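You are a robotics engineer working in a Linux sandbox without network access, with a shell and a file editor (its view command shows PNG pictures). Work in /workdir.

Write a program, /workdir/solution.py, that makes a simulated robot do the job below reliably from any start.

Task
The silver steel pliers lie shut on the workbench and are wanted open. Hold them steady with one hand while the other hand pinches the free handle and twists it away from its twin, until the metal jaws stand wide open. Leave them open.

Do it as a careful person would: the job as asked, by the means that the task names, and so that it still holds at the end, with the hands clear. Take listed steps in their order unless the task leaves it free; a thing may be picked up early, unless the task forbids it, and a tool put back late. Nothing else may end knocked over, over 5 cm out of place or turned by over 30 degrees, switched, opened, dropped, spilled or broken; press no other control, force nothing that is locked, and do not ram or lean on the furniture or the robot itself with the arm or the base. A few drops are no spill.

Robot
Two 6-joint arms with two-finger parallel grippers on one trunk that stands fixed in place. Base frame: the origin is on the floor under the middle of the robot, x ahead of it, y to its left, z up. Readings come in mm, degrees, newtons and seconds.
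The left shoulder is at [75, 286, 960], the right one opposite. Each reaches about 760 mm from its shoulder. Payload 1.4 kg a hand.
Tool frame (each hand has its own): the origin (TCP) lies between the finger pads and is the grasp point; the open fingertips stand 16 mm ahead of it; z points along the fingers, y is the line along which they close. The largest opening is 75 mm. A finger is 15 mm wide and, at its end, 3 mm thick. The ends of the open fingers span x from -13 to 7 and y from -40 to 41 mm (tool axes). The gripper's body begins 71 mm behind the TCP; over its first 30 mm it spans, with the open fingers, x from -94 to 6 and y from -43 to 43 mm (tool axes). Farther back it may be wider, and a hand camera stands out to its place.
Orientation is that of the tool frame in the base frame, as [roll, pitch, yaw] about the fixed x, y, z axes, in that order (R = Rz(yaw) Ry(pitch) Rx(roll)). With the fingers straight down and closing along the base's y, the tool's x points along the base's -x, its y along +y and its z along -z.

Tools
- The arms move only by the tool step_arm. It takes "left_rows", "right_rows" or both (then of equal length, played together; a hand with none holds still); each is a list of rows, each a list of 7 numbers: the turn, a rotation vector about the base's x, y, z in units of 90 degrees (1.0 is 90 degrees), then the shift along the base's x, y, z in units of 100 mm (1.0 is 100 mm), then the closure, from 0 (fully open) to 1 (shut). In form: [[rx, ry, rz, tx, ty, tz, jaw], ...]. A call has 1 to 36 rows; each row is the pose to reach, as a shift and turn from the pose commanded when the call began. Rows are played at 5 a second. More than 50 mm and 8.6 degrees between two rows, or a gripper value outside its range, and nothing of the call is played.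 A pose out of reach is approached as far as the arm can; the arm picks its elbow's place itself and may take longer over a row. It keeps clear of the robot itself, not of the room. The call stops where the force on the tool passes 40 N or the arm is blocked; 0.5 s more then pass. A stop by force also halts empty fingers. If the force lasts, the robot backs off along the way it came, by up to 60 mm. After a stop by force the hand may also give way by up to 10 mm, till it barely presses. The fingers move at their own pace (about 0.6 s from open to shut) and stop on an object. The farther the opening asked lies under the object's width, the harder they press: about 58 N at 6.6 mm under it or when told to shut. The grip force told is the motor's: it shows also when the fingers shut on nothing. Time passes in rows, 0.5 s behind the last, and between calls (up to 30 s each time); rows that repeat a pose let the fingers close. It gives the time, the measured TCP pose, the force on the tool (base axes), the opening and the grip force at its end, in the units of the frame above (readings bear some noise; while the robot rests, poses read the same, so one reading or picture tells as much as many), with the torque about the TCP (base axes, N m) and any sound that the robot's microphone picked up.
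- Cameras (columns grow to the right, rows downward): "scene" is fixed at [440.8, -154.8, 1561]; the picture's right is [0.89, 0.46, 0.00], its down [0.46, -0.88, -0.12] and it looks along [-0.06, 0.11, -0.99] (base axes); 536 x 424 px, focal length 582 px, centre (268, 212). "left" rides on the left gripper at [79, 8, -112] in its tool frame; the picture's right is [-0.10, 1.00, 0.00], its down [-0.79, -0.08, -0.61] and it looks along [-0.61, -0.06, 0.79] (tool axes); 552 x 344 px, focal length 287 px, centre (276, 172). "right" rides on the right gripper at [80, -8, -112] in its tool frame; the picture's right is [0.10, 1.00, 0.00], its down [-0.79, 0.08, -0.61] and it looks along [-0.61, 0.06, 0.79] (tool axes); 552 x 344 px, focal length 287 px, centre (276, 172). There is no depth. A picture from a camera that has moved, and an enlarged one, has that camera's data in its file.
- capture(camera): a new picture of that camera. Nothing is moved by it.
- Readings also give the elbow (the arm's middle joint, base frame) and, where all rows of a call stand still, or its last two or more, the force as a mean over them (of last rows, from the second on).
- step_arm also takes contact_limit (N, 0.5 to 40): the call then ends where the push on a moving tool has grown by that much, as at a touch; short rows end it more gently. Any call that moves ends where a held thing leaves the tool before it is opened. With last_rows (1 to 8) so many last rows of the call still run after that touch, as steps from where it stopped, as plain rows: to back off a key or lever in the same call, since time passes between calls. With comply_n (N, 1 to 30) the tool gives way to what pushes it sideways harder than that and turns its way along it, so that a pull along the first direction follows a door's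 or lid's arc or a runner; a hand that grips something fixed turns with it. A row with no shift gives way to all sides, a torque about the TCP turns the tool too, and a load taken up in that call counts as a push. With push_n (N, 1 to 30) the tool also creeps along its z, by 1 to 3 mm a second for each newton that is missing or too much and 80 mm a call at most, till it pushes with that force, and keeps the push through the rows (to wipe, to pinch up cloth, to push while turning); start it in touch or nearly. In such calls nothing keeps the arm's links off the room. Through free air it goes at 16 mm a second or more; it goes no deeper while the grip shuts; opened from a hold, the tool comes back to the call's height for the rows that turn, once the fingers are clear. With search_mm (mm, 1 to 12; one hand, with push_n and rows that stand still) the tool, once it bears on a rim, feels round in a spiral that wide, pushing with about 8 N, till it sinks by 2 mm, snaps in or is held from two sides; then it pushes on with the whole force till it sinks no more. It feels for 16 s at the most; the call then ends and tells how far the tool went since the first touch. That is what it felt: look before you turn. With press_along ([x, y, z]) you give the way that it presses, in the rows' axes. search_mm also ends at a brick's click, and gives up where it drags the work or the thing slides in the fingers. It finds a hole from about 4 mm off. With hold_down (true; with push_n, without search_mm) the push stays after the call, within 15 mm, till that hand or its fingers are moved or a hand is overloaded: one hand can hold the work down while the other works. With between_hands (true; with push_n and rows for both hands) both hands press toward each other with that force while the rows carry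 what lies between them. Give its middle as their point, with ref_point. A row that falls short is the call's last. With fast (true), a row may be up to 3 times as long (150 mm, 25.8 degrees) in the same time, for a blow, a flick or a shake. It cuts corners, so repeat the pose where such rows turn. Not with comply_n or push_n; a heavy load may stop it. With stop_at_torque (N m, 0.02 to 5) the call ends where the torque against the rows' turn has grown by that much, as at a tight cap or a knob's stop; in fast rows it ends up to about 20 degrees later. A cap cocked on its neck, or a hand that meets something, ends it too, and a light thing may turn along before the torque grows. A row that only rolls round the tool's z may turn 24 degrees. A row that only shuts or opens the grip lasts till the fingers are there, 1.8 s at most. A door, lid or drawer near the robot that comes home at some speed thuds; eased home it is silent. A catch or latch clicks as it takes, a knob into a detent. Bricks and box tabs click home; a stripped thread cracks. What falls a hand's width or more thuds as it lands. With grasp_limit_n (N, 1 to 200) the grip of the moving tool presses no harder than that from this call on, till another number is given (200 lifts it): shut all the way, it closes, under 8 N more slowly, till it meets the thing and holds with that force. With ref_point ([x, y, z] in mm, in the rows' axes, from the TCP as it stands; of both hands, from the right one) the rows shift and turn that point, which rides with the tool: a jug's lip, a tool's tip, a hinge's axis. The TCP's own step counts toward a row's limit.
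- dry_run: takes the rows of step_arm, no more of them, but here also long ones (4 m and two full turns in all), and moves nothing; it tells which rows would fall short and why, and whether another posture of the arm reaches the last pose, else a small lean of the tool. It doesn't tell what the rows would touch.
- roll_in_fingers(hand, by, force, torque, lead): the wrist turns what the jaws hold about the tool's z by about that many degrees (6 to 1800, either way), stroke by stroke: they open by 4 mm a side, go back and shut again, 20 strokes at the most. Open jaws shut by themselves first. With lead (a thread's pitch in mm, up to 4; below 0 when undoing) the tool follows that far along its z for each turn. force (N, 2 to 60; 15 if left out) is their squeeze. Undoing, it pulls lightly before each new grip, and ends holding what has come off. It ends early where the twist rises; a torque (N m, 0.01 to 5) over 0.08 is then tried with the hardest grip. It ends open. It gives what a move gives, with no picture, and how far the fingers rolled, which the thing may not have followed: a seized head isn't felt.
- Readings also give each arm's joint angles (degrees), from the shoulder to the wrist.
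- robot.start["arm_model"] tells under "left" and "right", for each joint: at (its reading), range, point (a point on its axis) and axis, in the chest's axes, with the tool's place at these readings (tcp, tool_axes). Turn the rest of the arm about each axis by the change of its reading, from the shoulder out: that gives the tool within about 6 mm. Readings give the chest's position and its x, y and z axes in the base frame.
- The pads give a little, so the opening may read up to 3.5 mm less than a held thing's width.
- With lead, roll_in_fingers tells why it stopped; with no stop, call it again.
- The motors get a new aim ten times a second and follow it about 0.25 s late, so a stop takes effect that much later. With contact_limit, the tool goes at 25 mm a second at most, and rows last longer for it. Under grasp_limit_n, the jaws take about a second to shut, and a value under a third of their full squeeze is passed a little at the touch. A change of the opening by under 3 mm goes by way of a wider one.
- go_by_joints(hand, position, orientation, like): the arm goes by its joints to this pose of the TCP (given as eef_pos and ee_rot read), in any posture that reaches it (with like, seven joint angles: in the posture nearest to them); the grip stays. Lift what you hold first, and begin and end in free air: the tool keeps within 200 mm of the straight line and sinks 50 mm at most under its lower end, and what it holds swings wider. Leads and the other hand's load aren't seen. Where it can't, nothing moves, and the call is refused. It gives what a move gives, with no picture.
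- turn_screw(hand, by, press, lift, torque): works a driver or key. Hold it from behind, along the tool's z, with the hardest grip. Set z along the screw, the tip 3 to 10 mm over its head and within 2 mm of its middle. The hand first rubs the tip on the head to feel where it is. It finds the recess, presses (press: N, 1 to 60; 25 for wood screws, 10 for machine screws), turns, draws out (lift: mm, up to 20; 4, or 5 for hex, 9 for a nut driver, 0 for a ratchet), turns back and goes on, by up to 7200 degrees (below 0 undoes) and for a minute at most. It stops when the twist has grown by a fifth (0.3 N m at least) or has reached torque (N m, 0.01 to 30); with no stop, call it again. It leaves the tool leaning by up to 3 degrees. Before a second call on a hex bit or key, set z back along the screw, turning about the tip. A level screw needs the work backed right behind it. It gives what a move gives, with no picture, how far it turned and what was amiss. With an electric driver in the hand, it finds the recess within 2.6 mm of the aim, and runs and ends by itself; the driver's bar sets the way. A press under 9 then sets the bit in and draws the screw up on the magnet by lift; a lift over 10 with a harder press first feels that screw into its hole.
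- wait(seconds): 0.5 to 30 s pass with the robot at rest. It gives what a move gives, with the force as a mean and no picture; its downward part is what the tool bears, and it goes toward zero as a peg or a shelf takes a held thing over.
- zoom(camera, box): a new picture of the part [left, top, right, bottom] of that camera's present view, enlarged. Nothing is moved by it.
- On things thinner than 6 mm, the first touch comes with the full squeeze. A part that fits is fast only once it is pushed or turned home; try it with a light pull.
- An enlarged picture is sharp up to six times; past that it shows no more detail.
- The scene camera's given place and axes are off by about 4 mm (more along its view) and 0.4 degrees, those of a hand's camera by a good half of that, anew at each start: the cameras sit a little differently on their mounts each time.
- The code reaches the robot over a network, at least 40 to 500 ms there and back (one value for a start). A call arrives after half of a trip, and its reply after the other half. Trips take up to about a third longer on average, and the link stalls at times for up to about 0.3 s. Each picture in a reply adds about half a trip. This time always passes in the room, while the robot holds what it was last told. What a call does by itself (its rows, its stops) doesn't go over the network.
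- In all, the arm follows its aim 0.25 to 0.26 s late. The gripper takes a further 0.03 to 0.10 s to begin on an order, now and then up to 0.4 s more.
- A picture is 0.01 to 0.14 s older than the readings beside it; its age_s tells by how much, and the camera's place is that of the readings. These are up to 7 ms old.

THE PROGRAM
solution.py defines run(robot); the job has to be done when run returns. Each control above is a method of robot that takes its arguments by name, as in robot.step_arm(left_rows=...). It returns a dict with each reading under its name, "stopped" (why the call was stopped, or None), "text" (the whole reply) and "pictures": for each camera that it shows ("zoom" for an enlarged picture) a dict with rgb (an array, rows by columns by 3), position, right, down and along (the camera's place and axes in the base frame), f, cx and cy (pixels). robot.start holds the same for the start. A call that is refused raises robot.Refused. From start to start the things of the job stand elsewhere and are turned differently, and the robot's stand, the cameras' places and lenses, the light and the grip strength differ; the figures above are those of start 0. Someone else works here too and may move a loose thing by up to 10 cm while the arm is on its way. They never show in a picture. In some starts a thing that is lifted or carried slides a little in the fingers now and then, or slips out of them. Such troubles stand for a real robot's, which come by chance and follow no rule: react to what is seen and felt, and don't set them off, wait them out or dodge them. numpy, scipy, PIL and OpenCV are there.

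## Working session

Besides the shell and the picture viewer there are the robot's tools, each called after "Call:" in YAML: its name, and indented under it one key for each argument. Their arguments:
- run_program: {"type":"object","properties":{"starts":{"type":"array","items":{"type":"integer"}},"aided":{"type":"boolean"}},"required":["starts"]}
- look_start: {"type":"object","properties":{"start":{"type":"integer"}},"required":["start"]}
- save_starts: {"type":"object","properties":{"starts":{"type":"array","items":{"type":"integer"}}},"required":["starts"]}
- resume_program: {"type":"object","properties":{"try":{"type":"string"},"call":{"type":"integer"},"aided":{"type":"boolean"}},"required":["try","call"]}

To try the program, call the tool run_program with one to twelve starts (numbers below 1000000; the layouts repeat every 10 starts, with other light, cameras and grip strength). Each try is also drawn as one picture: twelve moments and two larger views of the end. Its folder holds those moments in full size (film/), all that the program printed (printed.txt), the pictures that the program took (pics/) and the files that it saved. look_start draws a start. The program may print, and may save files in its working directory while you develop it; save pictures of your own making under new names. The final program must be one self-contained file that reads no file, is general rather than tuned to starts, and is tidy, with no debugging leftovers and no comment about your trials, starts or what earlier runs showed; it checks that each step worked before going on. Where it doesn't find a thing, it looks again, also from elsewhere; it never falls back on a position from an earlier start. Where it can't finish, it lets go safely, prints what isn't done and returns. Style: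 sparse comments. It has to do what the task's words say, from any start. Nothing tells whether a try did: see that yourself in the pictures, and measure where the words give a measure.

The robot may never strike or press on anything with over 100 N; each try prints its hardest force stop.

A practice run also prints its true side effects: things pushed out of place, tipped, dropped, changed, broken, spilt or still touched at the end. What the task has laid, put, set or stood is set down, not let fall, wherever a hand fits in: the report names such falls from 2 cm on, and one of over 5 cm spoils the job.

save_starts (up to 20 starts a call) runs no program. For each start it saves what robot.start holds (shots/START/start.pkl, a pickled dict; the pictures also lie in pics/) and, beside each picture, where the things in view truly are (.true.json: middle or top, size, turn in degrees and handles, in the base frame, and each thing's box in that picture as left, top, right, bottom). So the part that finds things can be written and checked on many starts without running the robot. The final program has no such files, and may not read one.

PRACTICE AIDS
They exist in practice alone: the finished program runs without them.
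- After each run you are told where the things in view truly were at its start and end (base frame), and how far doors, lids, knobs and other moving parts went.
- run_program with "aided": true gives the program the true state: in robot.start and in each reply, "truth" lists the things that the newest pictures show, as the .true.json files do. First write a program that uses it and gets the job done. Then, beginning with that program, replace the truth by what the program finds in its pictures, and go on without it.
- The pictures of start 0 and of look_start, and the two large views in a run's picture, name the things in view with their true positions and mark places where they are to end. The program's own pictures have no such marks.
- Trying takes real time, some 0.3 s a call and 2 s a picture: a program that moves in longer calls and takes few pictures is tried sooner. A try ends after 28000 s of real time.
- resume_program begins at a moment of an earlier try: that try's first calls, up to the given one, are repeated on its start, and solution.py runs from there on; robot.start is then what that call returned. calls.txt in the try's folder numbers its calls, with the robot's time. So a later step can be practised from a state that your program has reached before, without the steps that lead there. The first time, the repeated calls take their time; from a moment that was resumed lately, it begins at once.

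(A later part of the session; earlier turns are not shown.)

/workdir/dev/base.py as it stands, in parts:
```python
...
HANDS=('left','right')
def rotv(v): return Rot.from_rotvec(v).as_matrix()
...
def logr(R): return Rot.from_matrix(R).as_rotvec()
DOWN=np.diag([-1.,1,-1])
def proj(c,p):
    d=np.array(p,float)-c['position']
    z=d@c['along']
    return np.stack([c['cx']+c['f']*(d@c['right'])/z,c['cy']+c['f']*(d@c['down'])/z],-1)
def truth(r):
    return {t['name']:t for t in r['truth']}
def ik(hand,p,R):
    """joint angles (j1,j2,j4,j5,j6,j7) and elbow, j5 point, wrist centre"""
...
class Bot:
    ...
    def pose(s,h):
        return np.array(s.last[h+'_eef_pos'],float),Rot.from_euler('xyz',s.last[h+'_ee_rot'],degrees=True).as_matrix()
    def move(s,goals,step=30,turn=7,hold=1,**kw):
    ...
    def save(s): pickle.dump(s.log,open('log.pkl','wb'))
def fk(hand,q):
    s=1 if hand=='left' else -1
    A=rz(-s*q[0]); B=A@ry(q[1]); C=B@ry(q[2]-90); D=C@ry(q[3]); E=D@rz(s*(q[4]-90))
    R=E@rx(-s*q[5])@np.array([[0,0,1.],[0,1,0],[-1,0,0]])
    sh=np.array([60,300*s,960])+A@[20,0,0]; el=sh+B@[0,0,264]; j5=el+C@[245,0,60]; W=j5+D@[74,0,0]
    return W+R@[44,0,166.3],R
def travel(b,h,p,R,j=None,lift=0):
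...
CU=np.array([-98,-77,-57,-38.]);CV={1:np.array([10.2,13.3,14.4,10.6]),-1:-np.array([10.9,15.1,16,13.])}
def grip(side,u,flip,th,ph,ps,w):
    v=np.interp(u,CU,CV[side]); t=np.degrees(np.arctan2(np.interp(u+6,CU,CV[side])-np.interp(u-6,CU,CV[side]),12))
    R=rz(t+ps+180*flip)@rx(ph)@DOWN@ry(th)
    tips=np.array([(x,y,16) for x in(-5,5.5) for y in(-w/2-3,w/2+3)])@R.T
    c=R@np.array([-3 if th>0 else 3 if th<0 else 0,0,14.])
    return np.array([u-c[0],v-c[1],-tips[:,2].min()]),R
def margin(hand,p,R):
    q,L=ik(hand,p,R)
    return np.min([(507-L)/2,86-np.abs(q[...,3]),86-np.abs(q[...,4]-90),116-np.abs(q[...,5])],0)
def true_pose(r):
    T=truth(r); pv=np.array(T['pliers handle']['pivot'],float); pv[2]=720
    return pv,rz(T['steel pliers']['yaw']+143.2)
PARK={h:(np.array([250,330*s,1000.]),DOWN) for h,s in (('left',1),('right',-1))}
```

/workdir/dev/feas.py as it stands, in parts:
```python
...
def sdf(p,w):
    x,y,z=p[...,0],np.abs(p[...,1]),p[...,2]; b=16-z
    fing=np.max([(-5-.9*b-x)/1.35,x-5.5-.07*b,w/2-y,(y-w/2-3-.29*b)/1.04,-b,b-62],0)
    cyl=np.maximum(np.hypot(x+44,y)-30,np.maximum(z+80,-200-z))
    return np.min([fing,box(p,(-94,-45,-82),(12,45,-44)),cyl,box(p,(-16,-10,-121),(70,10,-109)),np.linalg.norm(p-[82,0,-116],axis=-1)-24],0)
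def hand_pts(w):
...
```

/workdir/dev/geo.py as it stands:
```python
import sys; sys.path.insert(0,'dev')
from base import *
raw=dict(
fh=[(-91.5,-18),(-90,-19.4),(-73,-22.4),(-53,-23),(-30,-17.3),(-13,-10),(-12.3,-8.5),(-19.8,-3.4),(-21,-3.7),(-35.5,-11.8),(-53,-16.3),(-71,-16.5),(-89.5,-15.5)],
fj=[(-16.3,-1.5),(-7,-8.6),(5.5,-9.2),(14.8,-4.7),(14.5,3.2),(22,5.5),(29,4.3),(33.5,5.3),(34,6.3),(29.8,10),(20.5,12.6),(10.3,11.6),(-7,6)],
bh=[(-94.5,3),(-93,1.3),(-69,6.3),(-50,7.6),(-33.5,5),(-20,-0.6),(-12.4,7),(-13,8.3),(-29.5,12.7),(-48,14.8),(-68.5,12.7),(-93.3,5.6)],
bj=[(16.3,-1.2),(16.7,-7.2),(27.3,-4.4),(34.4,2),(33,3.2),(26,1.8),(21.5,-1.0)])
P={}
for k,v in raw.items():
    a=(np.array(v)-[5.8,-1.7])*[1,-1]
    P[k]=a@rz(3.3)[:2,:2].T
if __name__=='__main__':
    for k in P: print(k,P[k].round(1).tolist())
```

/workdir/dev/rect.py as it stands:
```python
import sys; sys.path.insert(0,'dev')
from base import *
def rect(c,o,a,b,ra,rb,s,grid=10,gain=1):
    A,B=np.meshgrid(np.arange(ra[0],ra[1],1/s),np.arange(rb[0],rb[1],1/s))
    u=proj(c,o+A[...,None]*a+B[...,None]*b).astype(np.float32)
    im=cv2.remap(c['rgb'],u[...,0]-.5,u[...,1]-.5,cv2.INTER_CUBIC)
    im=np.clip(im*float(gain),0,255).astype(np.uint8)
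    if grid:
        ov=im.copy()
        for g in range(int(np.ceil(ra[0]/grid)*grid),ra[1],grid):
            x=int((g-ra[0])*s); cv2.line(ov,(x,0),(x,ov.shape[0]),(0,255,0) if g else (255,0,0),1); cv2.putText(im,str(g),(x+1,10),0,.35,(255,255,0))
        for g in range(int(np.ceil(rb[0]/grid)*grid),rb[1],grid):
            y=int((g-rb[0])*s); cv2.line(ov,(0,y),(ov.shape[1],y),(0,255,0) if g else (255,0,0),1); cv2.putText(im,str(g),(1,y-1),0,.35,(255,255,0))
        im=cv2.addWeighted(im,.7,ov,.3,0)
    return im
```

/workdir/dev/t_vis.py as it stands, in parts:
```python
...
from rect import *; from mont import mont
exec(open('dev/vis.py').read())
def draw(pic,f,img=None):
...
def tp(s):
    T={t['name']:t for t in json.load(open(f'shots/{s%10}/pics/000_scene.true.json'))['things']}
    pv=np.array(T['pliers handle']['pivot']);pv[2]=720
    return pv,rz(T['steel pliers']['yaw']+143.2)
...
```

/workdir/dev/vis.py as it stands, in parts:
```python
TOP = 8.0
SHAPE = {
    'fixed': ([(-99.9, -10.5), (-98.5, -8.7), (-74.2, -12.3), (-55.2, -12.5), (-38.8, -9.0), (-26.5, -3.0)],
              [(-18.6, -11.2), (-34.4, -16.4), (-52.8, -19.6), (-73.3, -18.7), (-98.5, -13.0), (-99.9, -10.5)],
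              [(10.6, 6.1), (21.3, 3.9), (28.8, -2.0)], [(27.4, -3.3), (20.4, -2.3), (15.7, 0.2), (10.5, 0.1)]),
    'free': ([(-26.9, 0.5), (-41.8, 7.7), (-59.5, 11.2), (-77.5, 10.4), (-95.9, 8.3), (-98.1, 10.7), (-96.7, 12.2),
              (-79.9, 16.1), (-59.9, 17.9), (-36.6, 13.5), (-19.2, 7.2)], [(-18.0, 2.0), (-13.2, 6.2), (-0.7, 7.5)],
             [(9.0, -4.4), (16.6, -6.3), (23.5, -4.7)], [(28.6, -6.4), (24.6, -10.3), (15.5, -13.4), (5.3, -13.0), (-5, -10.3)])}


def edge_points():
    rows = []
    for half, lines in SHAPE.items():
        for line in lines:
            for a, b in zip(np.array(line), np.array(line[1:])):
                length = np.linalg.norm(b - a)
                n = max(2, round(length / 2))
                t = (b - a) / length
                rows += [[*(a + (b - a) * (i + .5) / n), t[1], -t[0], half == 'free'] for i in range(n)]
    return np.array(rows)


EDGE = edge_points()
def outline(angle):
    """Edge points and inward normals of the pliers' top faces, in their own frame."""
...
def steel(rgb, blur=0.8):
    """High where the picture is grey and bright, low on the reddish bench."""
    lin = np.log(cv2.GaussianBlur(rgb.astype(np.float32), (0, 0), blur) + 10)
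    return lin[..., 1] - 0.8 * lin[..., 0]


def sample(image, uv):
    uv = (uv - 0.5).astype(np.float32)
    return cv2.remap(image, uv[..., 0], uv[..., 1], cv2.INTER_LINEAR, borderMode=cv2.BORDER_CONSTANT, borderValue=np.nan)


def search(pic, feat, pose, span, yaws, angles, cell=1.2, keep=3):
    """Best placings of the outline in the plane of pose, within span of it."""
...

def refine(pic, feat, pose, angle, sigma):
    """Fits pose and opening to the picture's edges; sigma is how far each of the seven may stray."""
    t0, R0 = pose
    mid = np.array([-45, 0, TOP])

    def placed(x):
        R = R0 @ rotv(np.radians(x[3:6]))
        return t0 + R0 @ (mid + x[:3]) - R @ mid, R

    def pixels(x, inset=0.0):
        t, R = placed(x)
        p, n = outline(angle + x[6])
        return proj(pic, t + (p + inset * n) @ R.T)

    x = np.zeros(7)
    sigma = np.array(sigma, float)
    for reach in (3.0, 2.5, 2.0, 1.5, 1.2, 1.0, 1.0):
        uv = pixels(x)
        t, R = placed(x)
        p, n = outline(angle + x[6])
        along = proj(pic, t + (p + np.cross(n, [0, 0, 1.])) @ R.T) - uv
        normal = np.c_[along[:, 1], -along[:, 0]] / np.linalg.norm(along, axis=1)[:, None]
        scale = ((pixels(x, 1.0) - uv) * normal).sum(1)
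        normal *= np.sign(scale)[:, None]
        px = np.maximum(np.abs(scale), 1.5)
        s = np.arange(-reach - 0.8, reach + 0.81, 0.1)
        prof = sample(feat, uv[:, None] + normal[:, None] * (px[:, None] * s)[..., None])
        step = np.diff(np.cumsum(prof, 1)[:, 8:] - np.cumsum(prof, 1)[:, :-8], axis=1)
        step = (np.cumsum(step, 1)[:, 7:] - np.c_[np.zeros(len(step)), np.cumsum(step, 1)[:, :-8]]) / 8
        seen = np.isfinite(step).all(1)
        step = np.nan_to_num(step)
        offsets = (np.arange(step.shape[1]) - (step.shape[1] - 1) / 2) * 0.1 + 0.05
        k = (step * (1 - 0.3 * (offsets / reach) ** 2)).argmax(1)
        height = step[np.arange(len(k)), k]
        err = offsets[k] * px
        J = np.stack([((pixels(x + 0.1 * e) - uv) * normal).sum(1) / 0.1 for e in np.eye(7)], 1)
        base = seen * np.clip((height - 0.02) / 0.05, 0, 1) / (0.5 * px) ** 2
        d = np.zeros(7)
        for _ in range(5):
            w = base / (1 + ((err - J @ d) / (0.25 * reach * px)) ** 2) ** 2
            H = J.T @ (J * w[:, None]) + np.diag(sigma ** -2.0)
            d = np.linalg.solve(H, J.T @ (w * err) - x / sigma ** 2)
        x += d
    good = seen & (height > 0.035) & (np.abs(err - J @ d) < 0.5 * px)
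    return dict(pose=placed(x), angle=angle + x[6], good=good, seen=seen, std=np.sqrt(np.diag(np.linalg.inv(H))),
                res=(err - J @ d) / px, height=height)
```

View /workdir/dev/m.png

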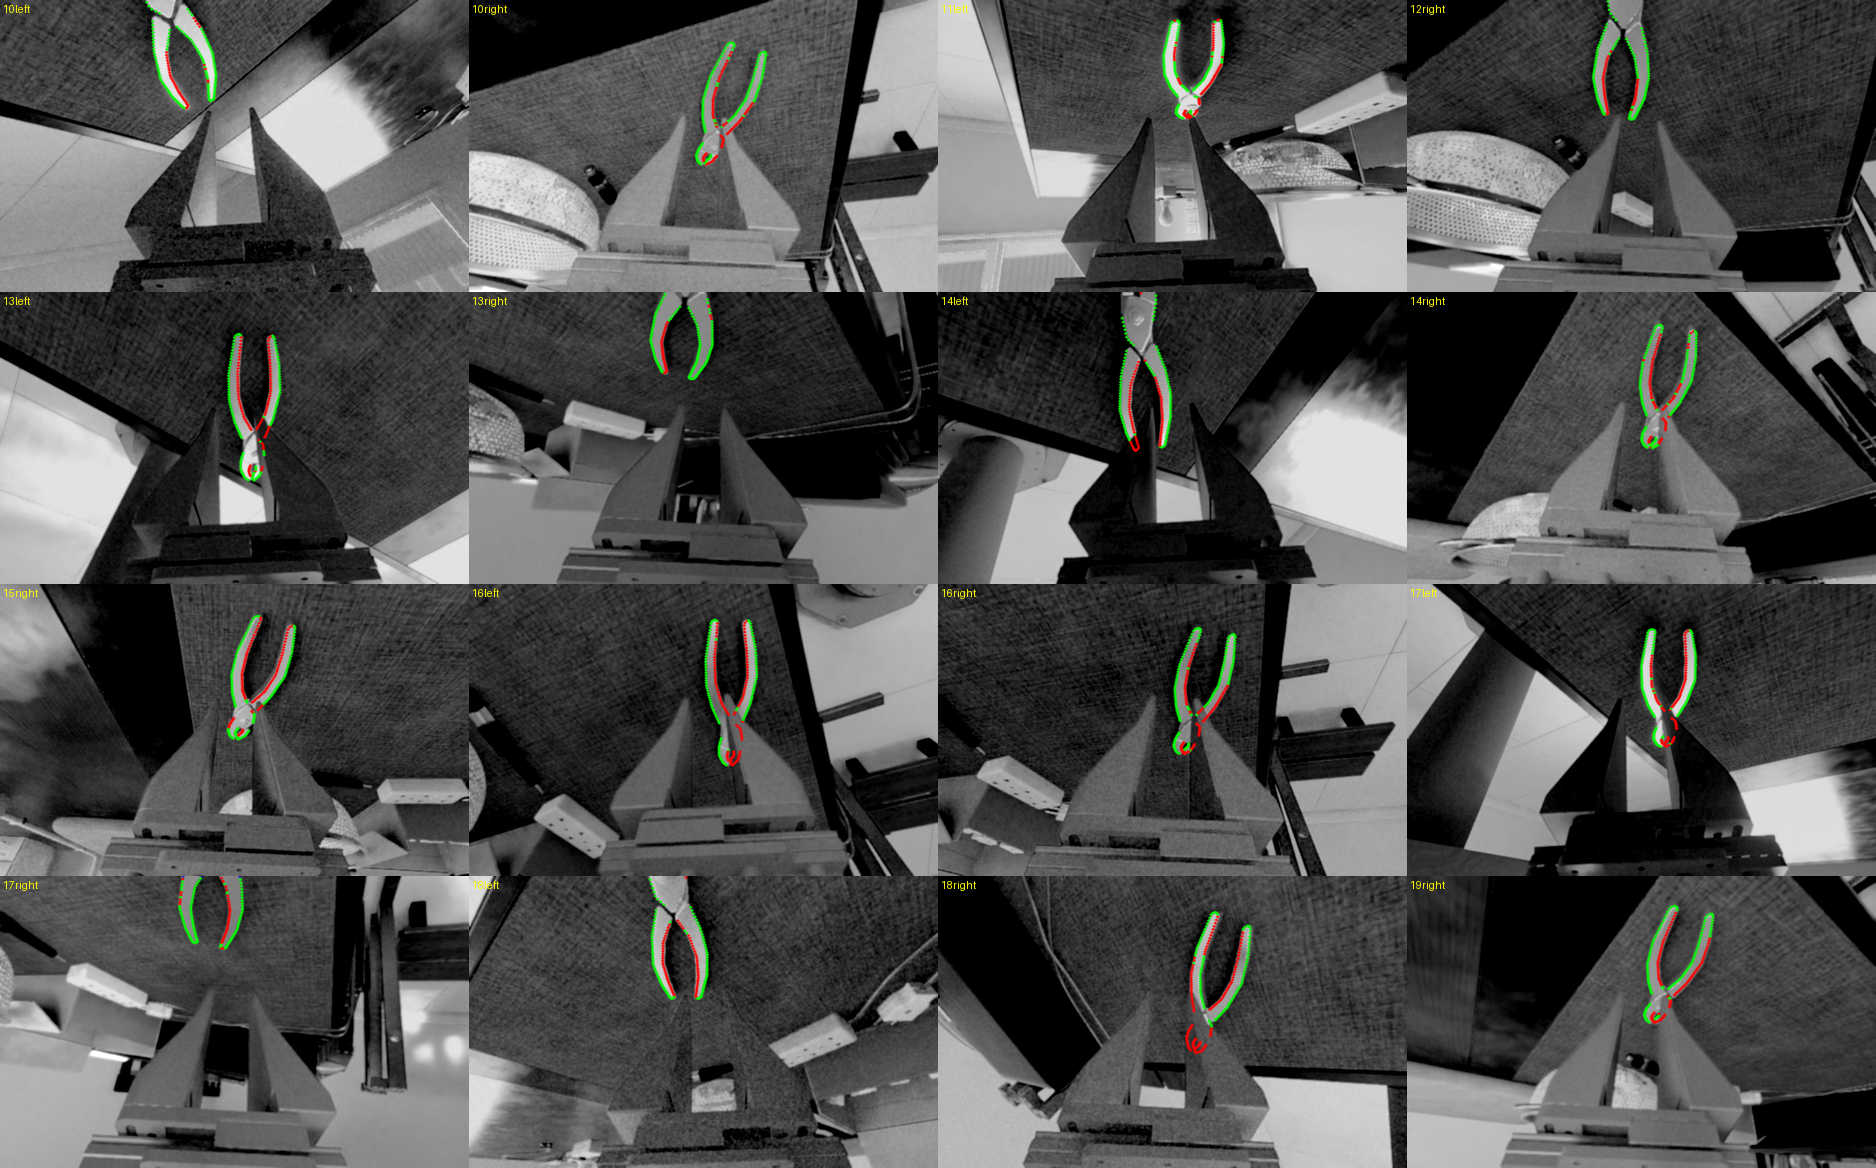

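```bash
cd /workdir; python3 - <<'E'
s=open('dev/vis.py').read()
a=s.index('def refine(');
s=s[:a]+'''def refine(pic, feat, pose, angle, sigma):
    """Fits pose and opening to the picture's edges; sigma is how far each of the seven may stray."""
    t0, R0 = pose
    mid = np.array([-45, 0, TOP])

    def placed(x):
        R = R0 @ rotv(np.radians(x[3:6]))
        return t0 + R0 @ (mid + x[:3]) - R @ mid, R

    def pixels(x, inward=0, onward=0):
        t, R = placed(x)
        p, n = outline(angle + x[6])
        return proj(pic, t + (p + inward * n + onward * np.cross(n, [0, 0, 1])) @ R.T)

    x = np.zeros(8)  # the last is how many pixels glare and blur widen the steel
    sigma = np.r_[sigma, 0.7]
    for reach in (3.0, 2.5, 2.0, 1.5, 1.2, 1.0, 1.0):
        uv = pixels(x)
        along = pixels(x, onward=1) - uv
        normal = np.c_[along[:, 1], -along[:, 0]] / np.linalg.norm(along, axis=1)[:, None]
        scale = ((pixels(x, inward=1) - uv) * normal).sum(1)
        normal *= np.sign(scale)[:, None]
        px = np.maximum(np.abs(scale), 1.2)
        s = np.arange(-reach - 1, reach + 1.01, 0.1)
        profile = sample(feat, uv[:, None] + normal[:, None] * (px[:, None] * s - x[7])[..., None])
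        sums = np.cumsum(profile, 1)
        step = (sums[:, 20:] - 2 * sums[:, 10:-10] + sums[:, :-20]) / 10
        seen = np.isfinite(step).all(1)
        step, s = np.nan_to_num(step), s[10:-10] + 0.05
        k = (step * (1 - 0.15 * (s / reach) ** 2)).argmax(1)
        height = step[np.arange(len(k)), k]
        err = s[k] * px
        J = np.stack([((pixels(x + 0.1 * e) - uv) * normal).sum(1) / 0.1 for e in np.eye(8)], 1)
        J[:, 7] = -1
        trust = seen * np.clip((height - 0.02) / 0.04, 0, 1) / (0.4 * px) ** 2
        d = np.zeros(8)
        for _ in range(5):
            w = trust / (1 + ((err - J @ d) / (0.5 * reach * px)) ** 2) ** 2
            H = J.T @ (J * w[:, None]) + np.diag(sigma ** -2.0)
            d = np.linalg.solve(H, J.T @ (w * err) - x / sigma ** 2)
        x += d
    good = seen & (height > 0.035) & (np.abs(err - J @ d) < 0.5 * px)
    return dict(pose=placed(x), angle=angle + x[6], good=good, seen=seen, std=np.sqrt(np.diag(np.linalg.inv(H))),
                res=(err - J @ d) / px, height=height, bias=x[7], px=px)
'''
s=s.replace("lin = np.log(cv2.GaussianBlur(rgb.astype(np.float32), (0, 0), blur) + 10)","lin = cv2.GaussianBlur(np.log(rgb.astype(np.float32) + 10), (0, 0), blur)")
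open('dev/vis.py','w').write(s)
E
cat > dev/ba.py <<'E'
import sys; sys.path.insert(0,'dev')
import t_vis as V
from t_vis import *
data=[]
for fn in sorted(glob.glob('runs/006_*/log.pkl')):
    s=int(fn.split('start')[1].split('/')[0]); T=tp(s)
    for l in pickle.load(open(fn,'rb')):
        if l['tag'] not in ('scenez','near','far'): continue
        pic=l['pic'];F=steel(pic['rgb'])
        if l['cam']=='scene': c=search(pic,F,T,15,range(-6,7,2),(0,)); sig=[5,5,.5,.3,.3,5,.01]
        else: c=search(pic,F,T,40,range(-12,13,2),(0,)); sig=[10,10,15,5,5,5,.01]
        data.append([pic,F,c[0][0],sig,l['cam']])
S={k:[np.array(l,float) for l in v] for k,v in V.SHAPE.items()}
cnt=[[max(2,round(np.linalg.norm(b-a)/2)) for a,b in zip(l,l[1:])] for v in S.values() for l in v]
def build():
    rows=[];idx=[];k=0;base=0
    for half,lines in S.items():
        for line in lines:
            for j,(a,b) in enumerate(zip(line,line[1:])):
                n=cnt[k][j];t=(b-a)/np.linalg.norm(b-a)
                for i in range(n):
                    rows.append([*(a+(b-a)*(i+.5)/n),t[1],-t[0],half=='free']); idx.append((base+j,(i+.5)/n))
            k+=1;base+=len(line)
    return np.array(rows),idx,base
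for it in range(6):
    V.EDGE,idx,nv=build()
    fs=[refine(d[0],d[1],d[2],0,d[3]) for d in data]
    Wt=np.array([f['seen']*(f['height']>.04)*(np.abs(f['res'])<.8)*(3 if d[4]=='scene' else 1) for f,d in zip(fs,data)],float)
    r=(np.array([f['res'] for f in fs])*Wt).sum(0)/(Wt.sum(0)+1)
    A=np.zeros((len(r),2*nv))
    for i,(j,f) in enumerate(idx):
        A[i,2*j:2*j+2]=(1-f)*V.EDGE[i,2:4];A[i,2*j+2:2*j+4]=f*V.EDGE[i,2:4]
    dv=np.linalg.solve(A.T@A+.08*np.eye(2*nv),A.T@r).reshape(-1,2)*1.3
    k=0
    for v in S.values():
        for l in v: l+=dv[k:k+len(l)];k+=len(l)
    print(it,np.round(r.std(),3),np.mean([f['good'].sum() for f in fs]),np.round(np.mean([f['bias'] for f in fs]),2),np.round(np.mean([f['res'][f['good']].std() for f in fs]),3))
for d,f in zip(data,fs):
    if d[4]=='scene':
        g=refine(d[0],d[1],f['pose'],0,[5,5,30,.3,.3,5,3]); print(round(g['pose'][0][2]-720,1),round(g['angle'],1),round(g['bias'],2),g['good'].sum(),end=' | ')
print()
for k,v in S.items(): print(k,[[tuple(p) for p in l.round(1).tolist()] for l in v])
E
python3 dev/ba.py
```

```text
0 0.07 190.21428571428572 0.7 0.135
1 0.022 190.92857142857142 0.7 0.122
2 0.017 190.92857142857142 0.69 0.121
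3 0.015 190.92857142857142 0.68 0.12
4 0.013 190.83333333333334 0.68 0.12
5 0.013 190.83333333333334 0.67 0.119
4.8 0.0 0.72 215 | -2.1 -0.0 0.27 215 | 1.5 -0.0 0.53 215 | 0.0 -0.1 0.27 214 | -2.5 0.0 0.57 215 | -3.3 -0.0 0.62 215 | 7.2 -0.0 0.37 215 | 4.9 0.0 0.47 215 | -8.8 -0.1 0.92 214 | 2.1 0.0 0.78 215 | 
fixed [[(-100.1, -10.4), (-98.8, -8.8), (-74.0, -12.2), (-54.9, -12.6), (-38.6, -9.0), (-26.6, -2.9)], [(-18.6, -11.2), (-34.4, -16.5), (-53.3, -19.6), (-73.3, -18.7), (-98.7, -12.8), (-100.1, -10.6)], [(10.6, 6.2), (21.6, 3.9), (28.9, -1.9)], [(27.4, -3.1), (20.5, -2.1), (16.2, 0.1), (10.5, -0.2)]]
free [[(-26.9, 0.5), (-41.7, 7.5), (-59.8, 11.2), (-77.4, 10.4), (-96.6, 8.2), (-98.3, 10.4), (-97.4, 11.9), (-80.0, 16.1), (-59.5, 17.9), (-37.2, 13.7), (-19.2, 7.3)], [(-18.1, 2.1), (-13.0, 6.2), (-0.7, 7.6)], [(9.1, -4.2), (16.7, -6.3), (23.6, -5.0)], [(28.7, -6.5), (24.6, -10.3), (15.5, -13.5), (6.6, -13.3), (-5.0, -10.3)]]
```

```bash
cd /workdir; python3 - <<'E'
s=open('dev/vis.py').read()
a=s.index('SHAPE = {');b=s.index('def edge_points')
s=s[:a]+'''SHAPE = {
    'fixed': ([(-100.1, -10.4), (-98.8, -8.8), (-74.0, -12.2), (-54.9, -12.6), (-38.6, -9.0), (-26.6, -2.9)],
              [(-18.6, -11.2), (-34.4, -16.5), (-53.3, -19.6), (-73.3, -18.7), (-98.7, -12.8), (-100.1, -10.6)],
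              [(10.6, 6.2), (21.6, 3.9), (28.9, -1.9)],
              [(27.4, -3.1), (20.5, -2.1), (16.2, 0.1), (10.5, -0.2)]),
    'free': ([(-26.9, 0.5), (-41.7, 7.5), (-59.8, 11.2), (-77.4, 10.4), (-96.6, 8.2), (-98.3, 10.4),
              (-97.4, 11.9), (-80.0, 16.1), (-59.5, 17.9), (-37.2, 13.7), (-19.2, 7.3)],
             [(-18.1, 2.1), (-13.0, 6.2), (-0.7, 7.6)],
             [(9.1, -4.2), (16.7, -6.3), (23.6, -5.0)],
             [(28.7, -6.5), (24.6, -10.3), (15.5, -13.5), (6.6, -13.3), (-5.0, -10.3)])}


'''+s[b:]
open('dev/vis.py','w').write(s)
E
cat > dev/mid.py <<'E'
import itertools
def corners(xs,ys,zs): return np.array(list(itertools.product(xs,ys,zs)),float)
def hand_parts(w):
    f=np.array([(x,y,16-b) for b in (0,60) for x in (-5-.9*b,5.5+.07*b) for y in (w/2,w/2+3+.29*b)])
    return [f,f*[1,-1,1],corners((-94,12),(-45,45),(-82,-44))]
def masked(b,pic,cam):
    F=steel(pic['rgb']); m=np.zeros(F.shape,np.uint8)
    for h in HANDS:
        p,R=b.pose(h); parts=hand_parts(b.last[h+'_width'])
        if h!=cam: parts+=[corners((-74,-14),(-30,30),(-200,-80)),corners((-16,70),(-8,8),(-120,-110)),corners((68,96),(-20,20),(-130,-100))]
        pad=corners(*[(-1,1)]*3)*(1.5 if h==cam else 4)
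        for part in parts:
            w=p+(part[:,None]+pad).reshape(-1,3)@R.T
            w=w[(w-pic['position'])@pic['along']>10]
            if len(w)>2: cv2.fillConvexPoly(m,cv2.convexHull(np.clip(proj(pic,w),-2e4,2e4).astype(np.int32)),1)
    F[m>0]=np.nan
    return F
def look(b,h,pose,angle=0,span=35,turn=12,sa=.1,tag=''):
    pic=b.pic(h,tag=tag); F=masked(b,pic,h)
    c=search(pic,F,pose,span,range(-turn,turn+1,2),(angle,))
    f=max((refine(pic,F,p,a,[10,10,15,5,5,5,sa]) for p,a,_ in c),key=lambda f:f['good'].sum())
    b.log[-1]['fit']=f
    return f
def mul(A,B): return A[0]+A[1]@B[0],A[1]@B[1]
def inv(A): return -A[1].T@A[0],A[1].T
def settle(b,h,goal,j=None,tol=1.0,n=4,step=15,verbose=False):
    for i in range(n):
        p,R=b.pose(h);pc,Rc=b.cmd[h]
        e=goal[0]-p;w=logr(goal[1]@R.T)
        if verbose: print('   settle',e,np.degrees(w))
        if i and np.linalg.norm(e)<tol: break
        b.move({h:(pc+e,rotv(w)@Rc,j)},step=step,hold=2)
def rel(b,h,f,G):
    """hand's offset from grip G in the pliers' frame"""
    p,R=mul(inv(f['pose']),b.pose(h)); tip=p+R[:,2]*16-G[0]-G[1][:,2]*16
    return f"tip {tip} rot {np.degrees(logr(R@G[1].T))} good {f['good'].sum()}/{f['seen'].sum()} ang {f['angle']:.1f} F {b.last[h+'_ft_force']} w {b.last[h+'_width']} zread {b.pose(h)[0][2]:.1f} lag {b.pose(h)[0]-b.cmd[h][0]}"
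def tr(b):
    T=truth(b.last);p=T.get('steel pliers',{});h=T.get('pliers handle',{})
    return f"TRUE {p.get('centre')} yaw {p.get('yaw')} tilt {p.get('tilt')} z {p.get('foot_top_z')} open {h.get('now')} ax {h.get('axis')}"
def pinch(b,h,X,G,w=20,angle=0,depth=2,go=True):
    up=lambda X,d:(mul(X,G)[0]+[0,0,d],mul(X,G)[1])
    if go: travel(b,h,*up(X,45),1-w/75)
    f=look(b,h,X,angle); X=f['pose']; print(' hover',rel(b,h,f,G))
    for d in (28,14):
        settle(b,h,up(X,d),n=3)
        f=look(b,h,X,angle,10,4); X=f['pose']; print(' at',d,rel(b,h,f,G))
    for d in (12,6,0,-depth):
        settle(b,h,up(X,d),n=2 if d>0 else 1,step=4)
        f=look(b,h,X,angle,10,4); print(' at',d,rel(b,h,f,G))
    b.move({h:(*b.cmd[h],1)},hold=6)
    f=look(b,h,X,angle,10,8); print(' shut',rel(b,h,f,G),b.last[h+'_finger_force'],tr(b))
    return f['pose']
def carry(b,h,M,n=10,**kw):
    """moves the commanded pose by the world transforms M(a), a in 0..1"""
    p0,R0=b.cmd[h]; seg=[mul(M(min(1,i/n)),(p0,R0)) for i in range(1,n+3)]
    b.last=b.r.step_arm(**{h+'_rows':[[*map(float,logr(c@R0.T)/(np.pi/2)),*map(float,(a-p0)/100),float(np.clip(b.jaw[h],0,1))] for a,c in seg]},**kw)
    b.cmd[h]=seg[-1]
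    if b.last['stopped']: print('STOP',b.last['stopped'])
def about(c,axis,deg,shift=(0,0,0)):
    def M(a):
        R=rotv(np.array(axis,float)*np.radians(deg*a)); return c-R@c+np.array(shift)*a,R
    return M
E
cat > dev/e4.py <<'E'
def run(robot):
    b=Bot(robot); X=true_pose(robot.start); h='right'
    b.move({h:(*PARK[h],None) for h in HANDS})
    G=grip(1,-70,0,-20,0,0,20); print(margin(h,*mul(X,G)))
    X=pinch(b,h,X,G)
    carry(b,h,about(X[0],[0,0,1],-25,[0,0,2])); 
    f=look(b,h,mul(about(X[0],[0,0,1],-25)(1),X),0,20,12,10); print('twist',rel(b,h,f,G),tr(b))
    carry(b,h,about(X[0],[0,0,1],0,[0,0,20])); 
    f=look(b,h,mul(about(X[0],[0,0,1],0,[0,0,20])(1),f['pose']),0,20,12,10); print('lift',rel(b,h,f,G),tr(b))
    b.last=robot.wait(seconds=5)
    f=look(b,h,f['pose'],0,20,12,10); print('wait',rel(b,h,f,G),tr(b))
    carry(b,h,about(X[0],[0,0,1],-40,[-20,70,0]),15); print(tr(b))
    carry(b,h,about(X[0],[0,0,1],0,[0,0,-21])); print(tr(b))
    b.move({h:(*b.cmd[h],1-18/75)},hold=4); print(tr(b))
    carry(b,h,about(X[0],[0,0,1],0,[0,0,60])); print(tr(b))
    b.save()
E
cat dev/base.py dev/vis.py dev/mid.py dev/e4.py > solution.py
```

```text
(no output)
```

Call:
run_program:
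  starts: [0]
  aided: true

```text
start 0: the program ran to its end; ended at 62 s after 33 calls; force stops 0; side effects: none; picture: runs/007_start0/film.png
truly, at the start (base frame, mm): steel pliers middle [516.0, -96.0, 724.0], turned -81.0 degrees; pliers handle middle [509.0, -85.0, 725.0], turned to 0.0 degrees (shut 0.0, open 36.0); extension cord middle [482.0, 282.0, 673.0]
truly, at the end (base frame, mm): steel pliers middle [476.0, -4.0, 724.0], turned -147.0 degrees; pliers handle middle [483.0, 5.0, 725.0], turned to -1.0 degrees (shut 0.0, open 36.0); orange tester screwdriver middle [680.0, 1.0, 726.0], turned -12.0 degrees; three-way socket block middle [687.0, 123.0, 730.0], turned -171.0 degrees; white plug middle [722.0, -21.0, 740.0], turned 161.0 degrees; extension cord middle [482.0, 282.0, 673.0]; white plug middle [728.0, -59.0, 733.0], turned -151.0 degrees; plug cover middle [683.0, 220.0, 731.0], turned 48.0 degrees; lead plug middle [683.0, 220.0, 724.0], turned 48.0 degrees; white plug middle [765.0, 7.0, 734.0], turned 137.0 degrees; white plug middle [747.0, -100.0, 737.0], turned 85.0 degrees; steel colander middle [775.0, -44.0, 763.0], turned -117.0 degrees; white plug middle [787.0, -28.0, 743.0], turned -72.0 degrees; white plug middle [790.0, -4.0, 740.0], turned -49.0 degrees; white plug middle [793.0, -63.0, 733.0], turned 150.0 degrees; right box flap middle [797.0, 85.0, 787.0], turned to 212.0 degrees (shut 0.0, open 212.0)
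truly, parts that move: pliers handle turns from 0 (shut) to 36 (open) degrees: 0 at the start, -1 to 0 on the way, -1 at the end; right box flap turns from 0 (shut) to 212 (open) degrees: 212 at the start, 212 to 212 on the way, 212 at the end
48.976070107733676
 hover tip [-0.2 -2.2 41.3] rot [-1.3  3.6  3.9] good 147/147 ang -0.0 F [-3.5, -1.8, 0.1] w 20.4 zread 784.9 lag [-1.6 -2.3  3. ]
 at 28 tip [ 1.9  4.8 22.7] rot [0.  0.7 0.2] good 129/129 ang -0.0 F [1.5, -0.2, -1.2] w 20.4 zread 767.3 lag [-3.3  0.4 -4.1]
 at 14 tip [ 1.1  0.5 14.8] rot [ 0.1 -0.3 -0.2] good 126/126 ang -0.0 F [0.0, 0.2, 1.5] w 20.4 zread 758.3 lag [2.7 2.2 6.3]
 at 12 tip [-0.7  1.1 10. ] rot [ 0.8  0.3 -0.1] good 119/119 ang -0.0 F [-2.5, -1.0, -0.2] w 20.4 zread 753.5 lag [-0.8  0.3  2. ]
 at 6 tip [ 3.3 -3.   7.4] rot [ 0.1 -0.3 -0.2] good 116/116 ang 0.0 F [-0.8, -0.6, 1.7] w 20.4 zread 750.9 lag [1.5 0.6 4.9]
 at 0 tip [ 2.8 -1.9  1.6] rot [-0.1 -0.3 -0.1] good 112/112 ang -0.0 F [-0.4, -0.2, 1.8] w 20.4 zread 745.3 lag [3.7 1.9 6.8]
 at -2 tip [ 0.1 -0.5 -2. ] rot [ 0.3  0.1 -0.3] good 112/112 ang 0.0 F [-3.3, -2.0, 2.2] w 20.2 zread 741.2 lag [3.7 1.4 6.5]
 shut tip [-0.3  1.1 -2.2] rot [0.3 0.7 0.6] good 81/81 ang -0.0 F [-3.2, -1.3, 2.5] w 5.7 zread 741.2 lag [3.5 1.4 6.5] 58.1 TRUE [517.0, -97.0, 724.0] yaw -82.0 tilt 0 z [720.0, 728.0] open -0.1 ax [0.0, 0.0, -1.0]
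twist tip [ 2.2 -0.3 -4.4] rot [ 0.5 -0.3  1.5] good 79/79 ang -1.3 F [3.7, 0.2, 1.2] w 5.7 zread 742.1 lag [ 9.2 -3.6  5.4] TRUE [513.0, -96.0, 725.0] yaw -108.0 tilt 2 z [719.0, 732.0] open -1.0 ax [0.03, -0.02, -1.0]
lift tip [ 4.1 -0.5 -5.9] rot [ 0.3 -0.7  1.5] good 78/78 ang -1.6 F [4.5, 1.5, -3.6] w 5.7 zread 747.1 lag [-2.5 -5.  -9.6] TRUE [500.0, -98.0, 728.0] yaw -108.0 tilt 2 z [721.0, 735.0] open -1.0 ax [-0.01, -0.04, -1.0]
wait tip [ 2.5 -0.3 -4.7] rot [ 0.3 -0.5  1.5] good 79/79 ang -1.4 F [2.9, 1.0, -3.5] w 5.7 zread 747.3 lag [-2.7 -4.8 -9.4] TRUE [500.0, -97.0, 728.0] yaw -108.0 tilt 2 z [722.0, 735.0] open -1.0 ax [-0.01, -0.04, -1.0]
TRUE [477.0, -4.0, 741.0] yaw -148.0 tilt 3 z [735.0, 748.0] open -1.0 ax [0.02, -0.05, -1.0]
TRUE [476.0, -4.0, 726.0] yaw -148.0 tilt 3 z [719.0, 733.0] open -1.0 ax [0.01, -0.06, -1.0]
TRUE [476.0, -4.0, 724.0] yaw -148.0 tilt 0 z [720.0, 728.0] open -1.0 ax [0.0, 0.0, -1.0]
TRUE [476.0, -4.0, 724.0] yaw -147.0 tilt 0 z [720.0, 728.0] open -1.0 ax [0.0, 0.0, -1.0]
```

```bash
cd /workdir; cat > dev/e5.py <<'E'
def run(robot):
    b=Bot(robot); out=[]
    b.move({h:(*PARK[h],None) for h in HANDS})
    q0=np.array([24,52,66,40,85,-10.])
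    for h in HANDS:
        travel(b,h,*fk(h,q0),.7)
        seq=[.4*i for i in range(1,7)]+[2.4-.4*i for i in range(1,13)]+[-2.4+.4*i for i in range(1,7)]+[3,0,-3,0,0]
        for d in seq:
            q=q0+d*np.array([1,1,-1,-1,1,1])
            b.move({h:(*fk(h,q),None)},hold=1)
            out.append((h,q,ik(h,*b.pose(h))[0],b.last[h+'_joint angles'],b.last[h+'_ft_force']))
        travel(b,h,*PARK[h])
    pickle.dump(out,open('q.pkl','wb'))
E
cat dev/base.py dev/e5.py > solution.py
cat > dev/opt.py <<'E'
import sys; sys.path.insert(0,'dev')
from base import *
import feas
from feas import sdf,hand_pts,outline
from scipy.optimize import differential_evolution
def rx(a):
    c,s=np.cos(a*np.pi/180),np.sin(a*np.pi/180);return np.array([[1,0,0],[0,c,-s],[0,s,c]])
def ry(a):
    c,s=np.cos(a*np.pi/180),np.sin(a*np.pi/180);return np.array([[c,0,s],[0,1,0],[-s,0,c]])
def rz(a):
    c,s=np.cos(a*np.pi/180),np.sin(a*np.pi/180);return np.array([[c,-s,0],[s,c,0],[0,0,1]])
def mul(A,B): return A[0]+A[1]@B[0],A[1]@B[1]
HP=hand_pts(24);HH=hand_pts(6); far=HP[:,2]<-25
ALL=outline(['bh','bj','fj','fh']);OH=outline(['fh','fj']);OP=outline(['bh','bj']);FREE=OH
def tang(side,u): return np.degrees(np.arctan2(np.interp(u+6,CU,CV[side])-np.interp(u-6,CU,CV[side]),12))
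def hold(u,flip,th):
    R=rz(tang(-1,u)+180*flip)@DOWN@ry(th)
    z=min((R@[x,0,16])[2] for x in (-5,5.5)); c=R@[0,0,14.]
    return np.array([u-c[0],np.interp(u,CU,CV[-1])-c[1],-z]),R
def pull(u,flip,th,ph,deep):
    R=rz(tang(1,u))@rx(-ph)@rz(180*flip)@DOWN@ry(th)
    return np.array([u,np.interp(u,CU,CV[1]),4])-R@[-2,0,16-deep],R
def ev(x,hh,fh,fp,X0,full=False):
    uh,thh,up,thp,ph,yaw,roll,pitch,y,lift=x
    hp='left' if hh=='right' else 'right'
    GH=hold(uh,fh,thh);GP=pull(up,fp,thp,ph,11)
    R=rz(yaw)@rx(roll)@ry(pitch)
    pts=np.vstack([ALL,FREE@rz(-36).T]);pts[:,2]=0
    t=np.array([X0,y,0])-R@[-45,0,0]; t[2]=720+lift-(pts@R.T)[:,2].min()
    X=(t,R);Xo=(t,R@rz(-38))
    H=mul(X,GH);P0=mul(X,GP);P1=mul(Xo,GP)
    Rf=rz(yaw);Hf=mul((np.array([X0,y,720])-Rf@[-45,0,0],Rf),GH)
    m=dict(rh=margin(hh,*H),rp=min(margin(hp,*P0),margin(hp,*P1),margin(hp,P0[0]-P0[1][:,2]*35,P0[1])))
    w0=HP@P0[1].T+P0[0];w1=HP@P1[1].T+P1[0];wh=HH@H[1].T+H[0]
    a=np.minimum(sdf((w0-H[0])@H[1],6),sdf((w1-H[0])@H[1],6));c=sdf((wh-P0[0])@P0[1],24)
    m['body']=min(a[far].min(),c[far].min());m['fing']=min(a.min(),c.min())+8
    m['mat']=min(w0[far,2].min(),w1[far,2].min(),wh[far,2].min())-720
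    m['tipmat']=min(w0[:,2].min(),w1[:,2].min())-720+14
    m['pl']=14+min(sdf((OH-GH[0])@GH[1],20).min(),sdf((OP-GP[0])@GP[1],24).min())
    cam=GP[0]+GP[1]@[80,0,-112];d=np.array([-60,0,8])-cam
    m['elev']=np.degrees(np.arcsin(-d[2]/np.linalg.norm(d)))
    if full: return m,(t+R@[-25,0,4])[2]-724
    v=np.array(list(m.values()));return np.log(np.exp(-np.maximum(v,-100)/2.5).sum())*2.5+.1*lift+.05*abs(roll)
if __name__=='__main__':
    hh=sys.argv[1]
    for PH in (35,50):
      for fh in (0,1):
        for fp in (0,1):
            B=[(-88,-50),(-38,25),(-88,-45),(-45,45),(0,PH),(-180,180) if hh=='right' else (0,360),(-35,35),(-8,8),(-60,60),(5,20)]
            r=differential_evolution(ev,B,args=(hh,fh,fp,570),popsize=7,maxiter=90,polish=False,seed=1,tol=0,mutation=(.4,.9),recombination=.85)
            m,z=ev(r.x,hh,fh,fp,570,True)
            print(PH,hh,fh,fp,round(-r.fun),np.round(r.x).astype(int).tolist(),{k:int(v) for k,v in m.items()},int(z),flush=True)
E
(python3 dev/opt.py left > dev/ol.txt &  python3 dev/opt.py right > dev/or.txt; wait); cat dev/ol.txt dev/or.txt
```

```text
35 left 0 0 8 [-58, 25, -88, -36, 23, 82, -14, 1, 60, 19] {'rh': 16, 'rp': 50, 'body': 14, 'fing': 19, 'mat': 18, 'tipmat': 18, 'pl': 15, 'elev': 13} 34
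35 left 0 1 -6 [-88, 14, -52, -14, 4, 221, 12, 8, -48, 5] {'rh': 3, 'rp': 6, 'body': -4, 'fing': 2, 'mat': 30, 'tipmat': 25, 'pl': 16, 'elev': 37} 15
35 left 1 0 -5 [-78, -20, -57, 10, 17, 156, 0, 8, 58, 5] {'rh': 4, 'rp': 2, 'body': -4, 'fing': 3, 'mat': 21, 'tipmat': 15, 'pl': 18, 'elev': 56} 12
35 left 1 1 -7 [-75, -18, -61, -19, 18, 166, 0, 8, 59, 5] {'rh': 3, 'rp': 4, 'body': -6, 'fing': 1, 'mat': 31, 'tipmat': 14, 'pl': 20, 'elev': 31} 12
50 left 0 0 8 [-57, 25, -88, -36, 24, 81, -14, -1, 60, 19] {'rh': 16, 'rp': 51, 'body': 14, 'fing': 19, 'mat': 18, 'tipmat': 18, 'pl': 15, 'elev': 13} 36
50 left 0 1 -6 [-84, 14, -46, -14, 4, 222, 9, 8, -33, 5] {'rh': 4, 'rp': 4, 'body': -4, 'fing': 2, 'mat': 32, 'tipmat': 23, 'pl': 15, 'elev': 36} 14
50 left 1 0 9 [-50, -38, -88, -31, 50, 107, 4, 8, 58, 5] {'rh': 24, 'rp': 20, 'body': 11, 'fing': 19, 'mat': 19, 'tipmat': 20, 'pl': 16, 'elev': 11} 12
50 left 1 1 16 [-51, -38, -88, 15, 50, 128, 5, 8, -23, 6] {'rh': 26, 'rp': 24, 'body': 21, 'fing': 23, 'mat': 25, 'tipmat': 22, 'pl': 17, 'elev': 34} 13
35 right 0 0 14 [-88, -38, -49, 26, 35, 83, -20, -8, 58, 11] {'rh': 44, 'rp': 34, 'body': 22, 'fing': 21, 'mat': 22, 'tipmat': 24, 'pl': 16, 'elev': 49} 38
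35 right 0 1 -7 [-77, 10, -57, -17, 15, 118, -18, 8, -60, 5] {'rh': 4, 'rp': 4, 'body': -5, 'fing': 2, 'mat': 21, 'tipmat': 6, 'pl': 19, 'elev': 34} 18
35 right 1 0 12 [-77, 24, -50, 26, 35, 101, -35, -8, -60, 6] {'rh': 20, 'rp': 19, 'body': 29, 'fing': 17, 'mat': 21, 'tipmat': 22, 'pl': 16, 'elev': 49} 48
35 right 1 1 11 [-88, 25, -45, -34, 21, 109, -23, -3, -60, 7] {'rh': 24, 'rp': 23, 'body': 17, 'fing': 25, 'mat': 22, 'tipmat': 19, 'pl': 15, 'elev': 16} 35
50 right 0 0 15 [-85, -38, -45, 15, 49, 78, -6, -8, 24, 16] {'rh': 35, 'rp': 33, 'body': 22, 'fing': 24, 'mat': 23, 'tipmat': 24, 'pl': 17, 'elev': 34} 29
50 right 0 1 8 [-88, -38, -45, -28, 50, 106, -16, -8, -60, 12] {'rh': 17, 'rp': 15, 'body': 12, 'fing': 20, 'mat': 16, 'tipmat': 24, 'pl': 16, 'elev': 13} 35
50 right 1 0 13 [-88, 5, -45, 26, 50, 113, -32, -8, -60, 20] {'rh': 24, 'rp': 23, 'body': 27, 'fing': 24, 'mat': 22, 'tipmat': 36, 'pl': 17, 'elev': 35} 60
50 right 1 1 11 [-88, 24, -46, -23, 48, 106, -19, -7, -60, 12] {'rh': 18, 'rp': 16, 'body': 17, 'fing': 25, 'mat': 18, 'tipmat': 25, 'pl': 17, 'elev': 17} 39
```

Call:
run_program:
  starts: [0,1]

```text
start 0: the program ran to its end; ended at 101 s after 63 calls; force stops 0; side effects: none; picture: runs/008_start0/film.png
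truly, at the start (base frame, mm): steel pliers middle [516.0, -96.0, 724.0], turned -81.0 degrees; pliers handle middle [509.0, -85.0, 725.0], turned to 0.0 degrees (shut 0.0, open 36.0); extension cord middle [482.0, 282.0, 673.0]
truly, at the end (base frame, mm): steel pliers middle [516.0, -96.0, 724.0], turned -81.0 degrees; pliers handle middle [509.0, -85.0, 725.0], turned to 0.0 degrees (shut 0.0, open 36.0); extension cord middle [482.0, 282.0, 673.0]; black screwdriver middle [616.0, 470.0, 814.0], turned 95.0 degrees
truly, parts that move: pliers handle turns from 0 (shut) to 36 (open) degrees: 0 at the start, 0 to 0 on the way, 0 at the end; right box flap turns from 0 (shut) to 212 (open) degrees: 212 at the start, 212 to 212 on the way, 212 at the end

start 1: the program ran to its end; ended at 79 s after 63 calls; force stops 0; side effects: none; picture: runs/008_start1/film.png
truly, at the start (base frame, mm): steel pliers middle [630.0, 94.0, 724.0], turned 157.0 degrees; pliers handle middle [642.0, 94.0, 725.0], turned to 0.0 degrees (shut 0.0, open 36.0); extension cord middle [582.0, 282.0, 673.0]
truly, at the end (base frame, mm): steel pliers middle [630.0, 94.0, 724.0], turned 157.0 degrees; pliers handle middle [642.0, 94.0, 725.0], turned to 0.0 degrees (shut 0.0, open 36.0)
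truly, parts that move: pliers handle turns from 0 (shut) to 36 (open) degrees: 0 at the start, 0 to 0 on the way, 0 at the end; left box flap turns from 0 (shut) to 204 (open) degrees: 204 at the start, 204 to 204 on the way, 204 at the end
```

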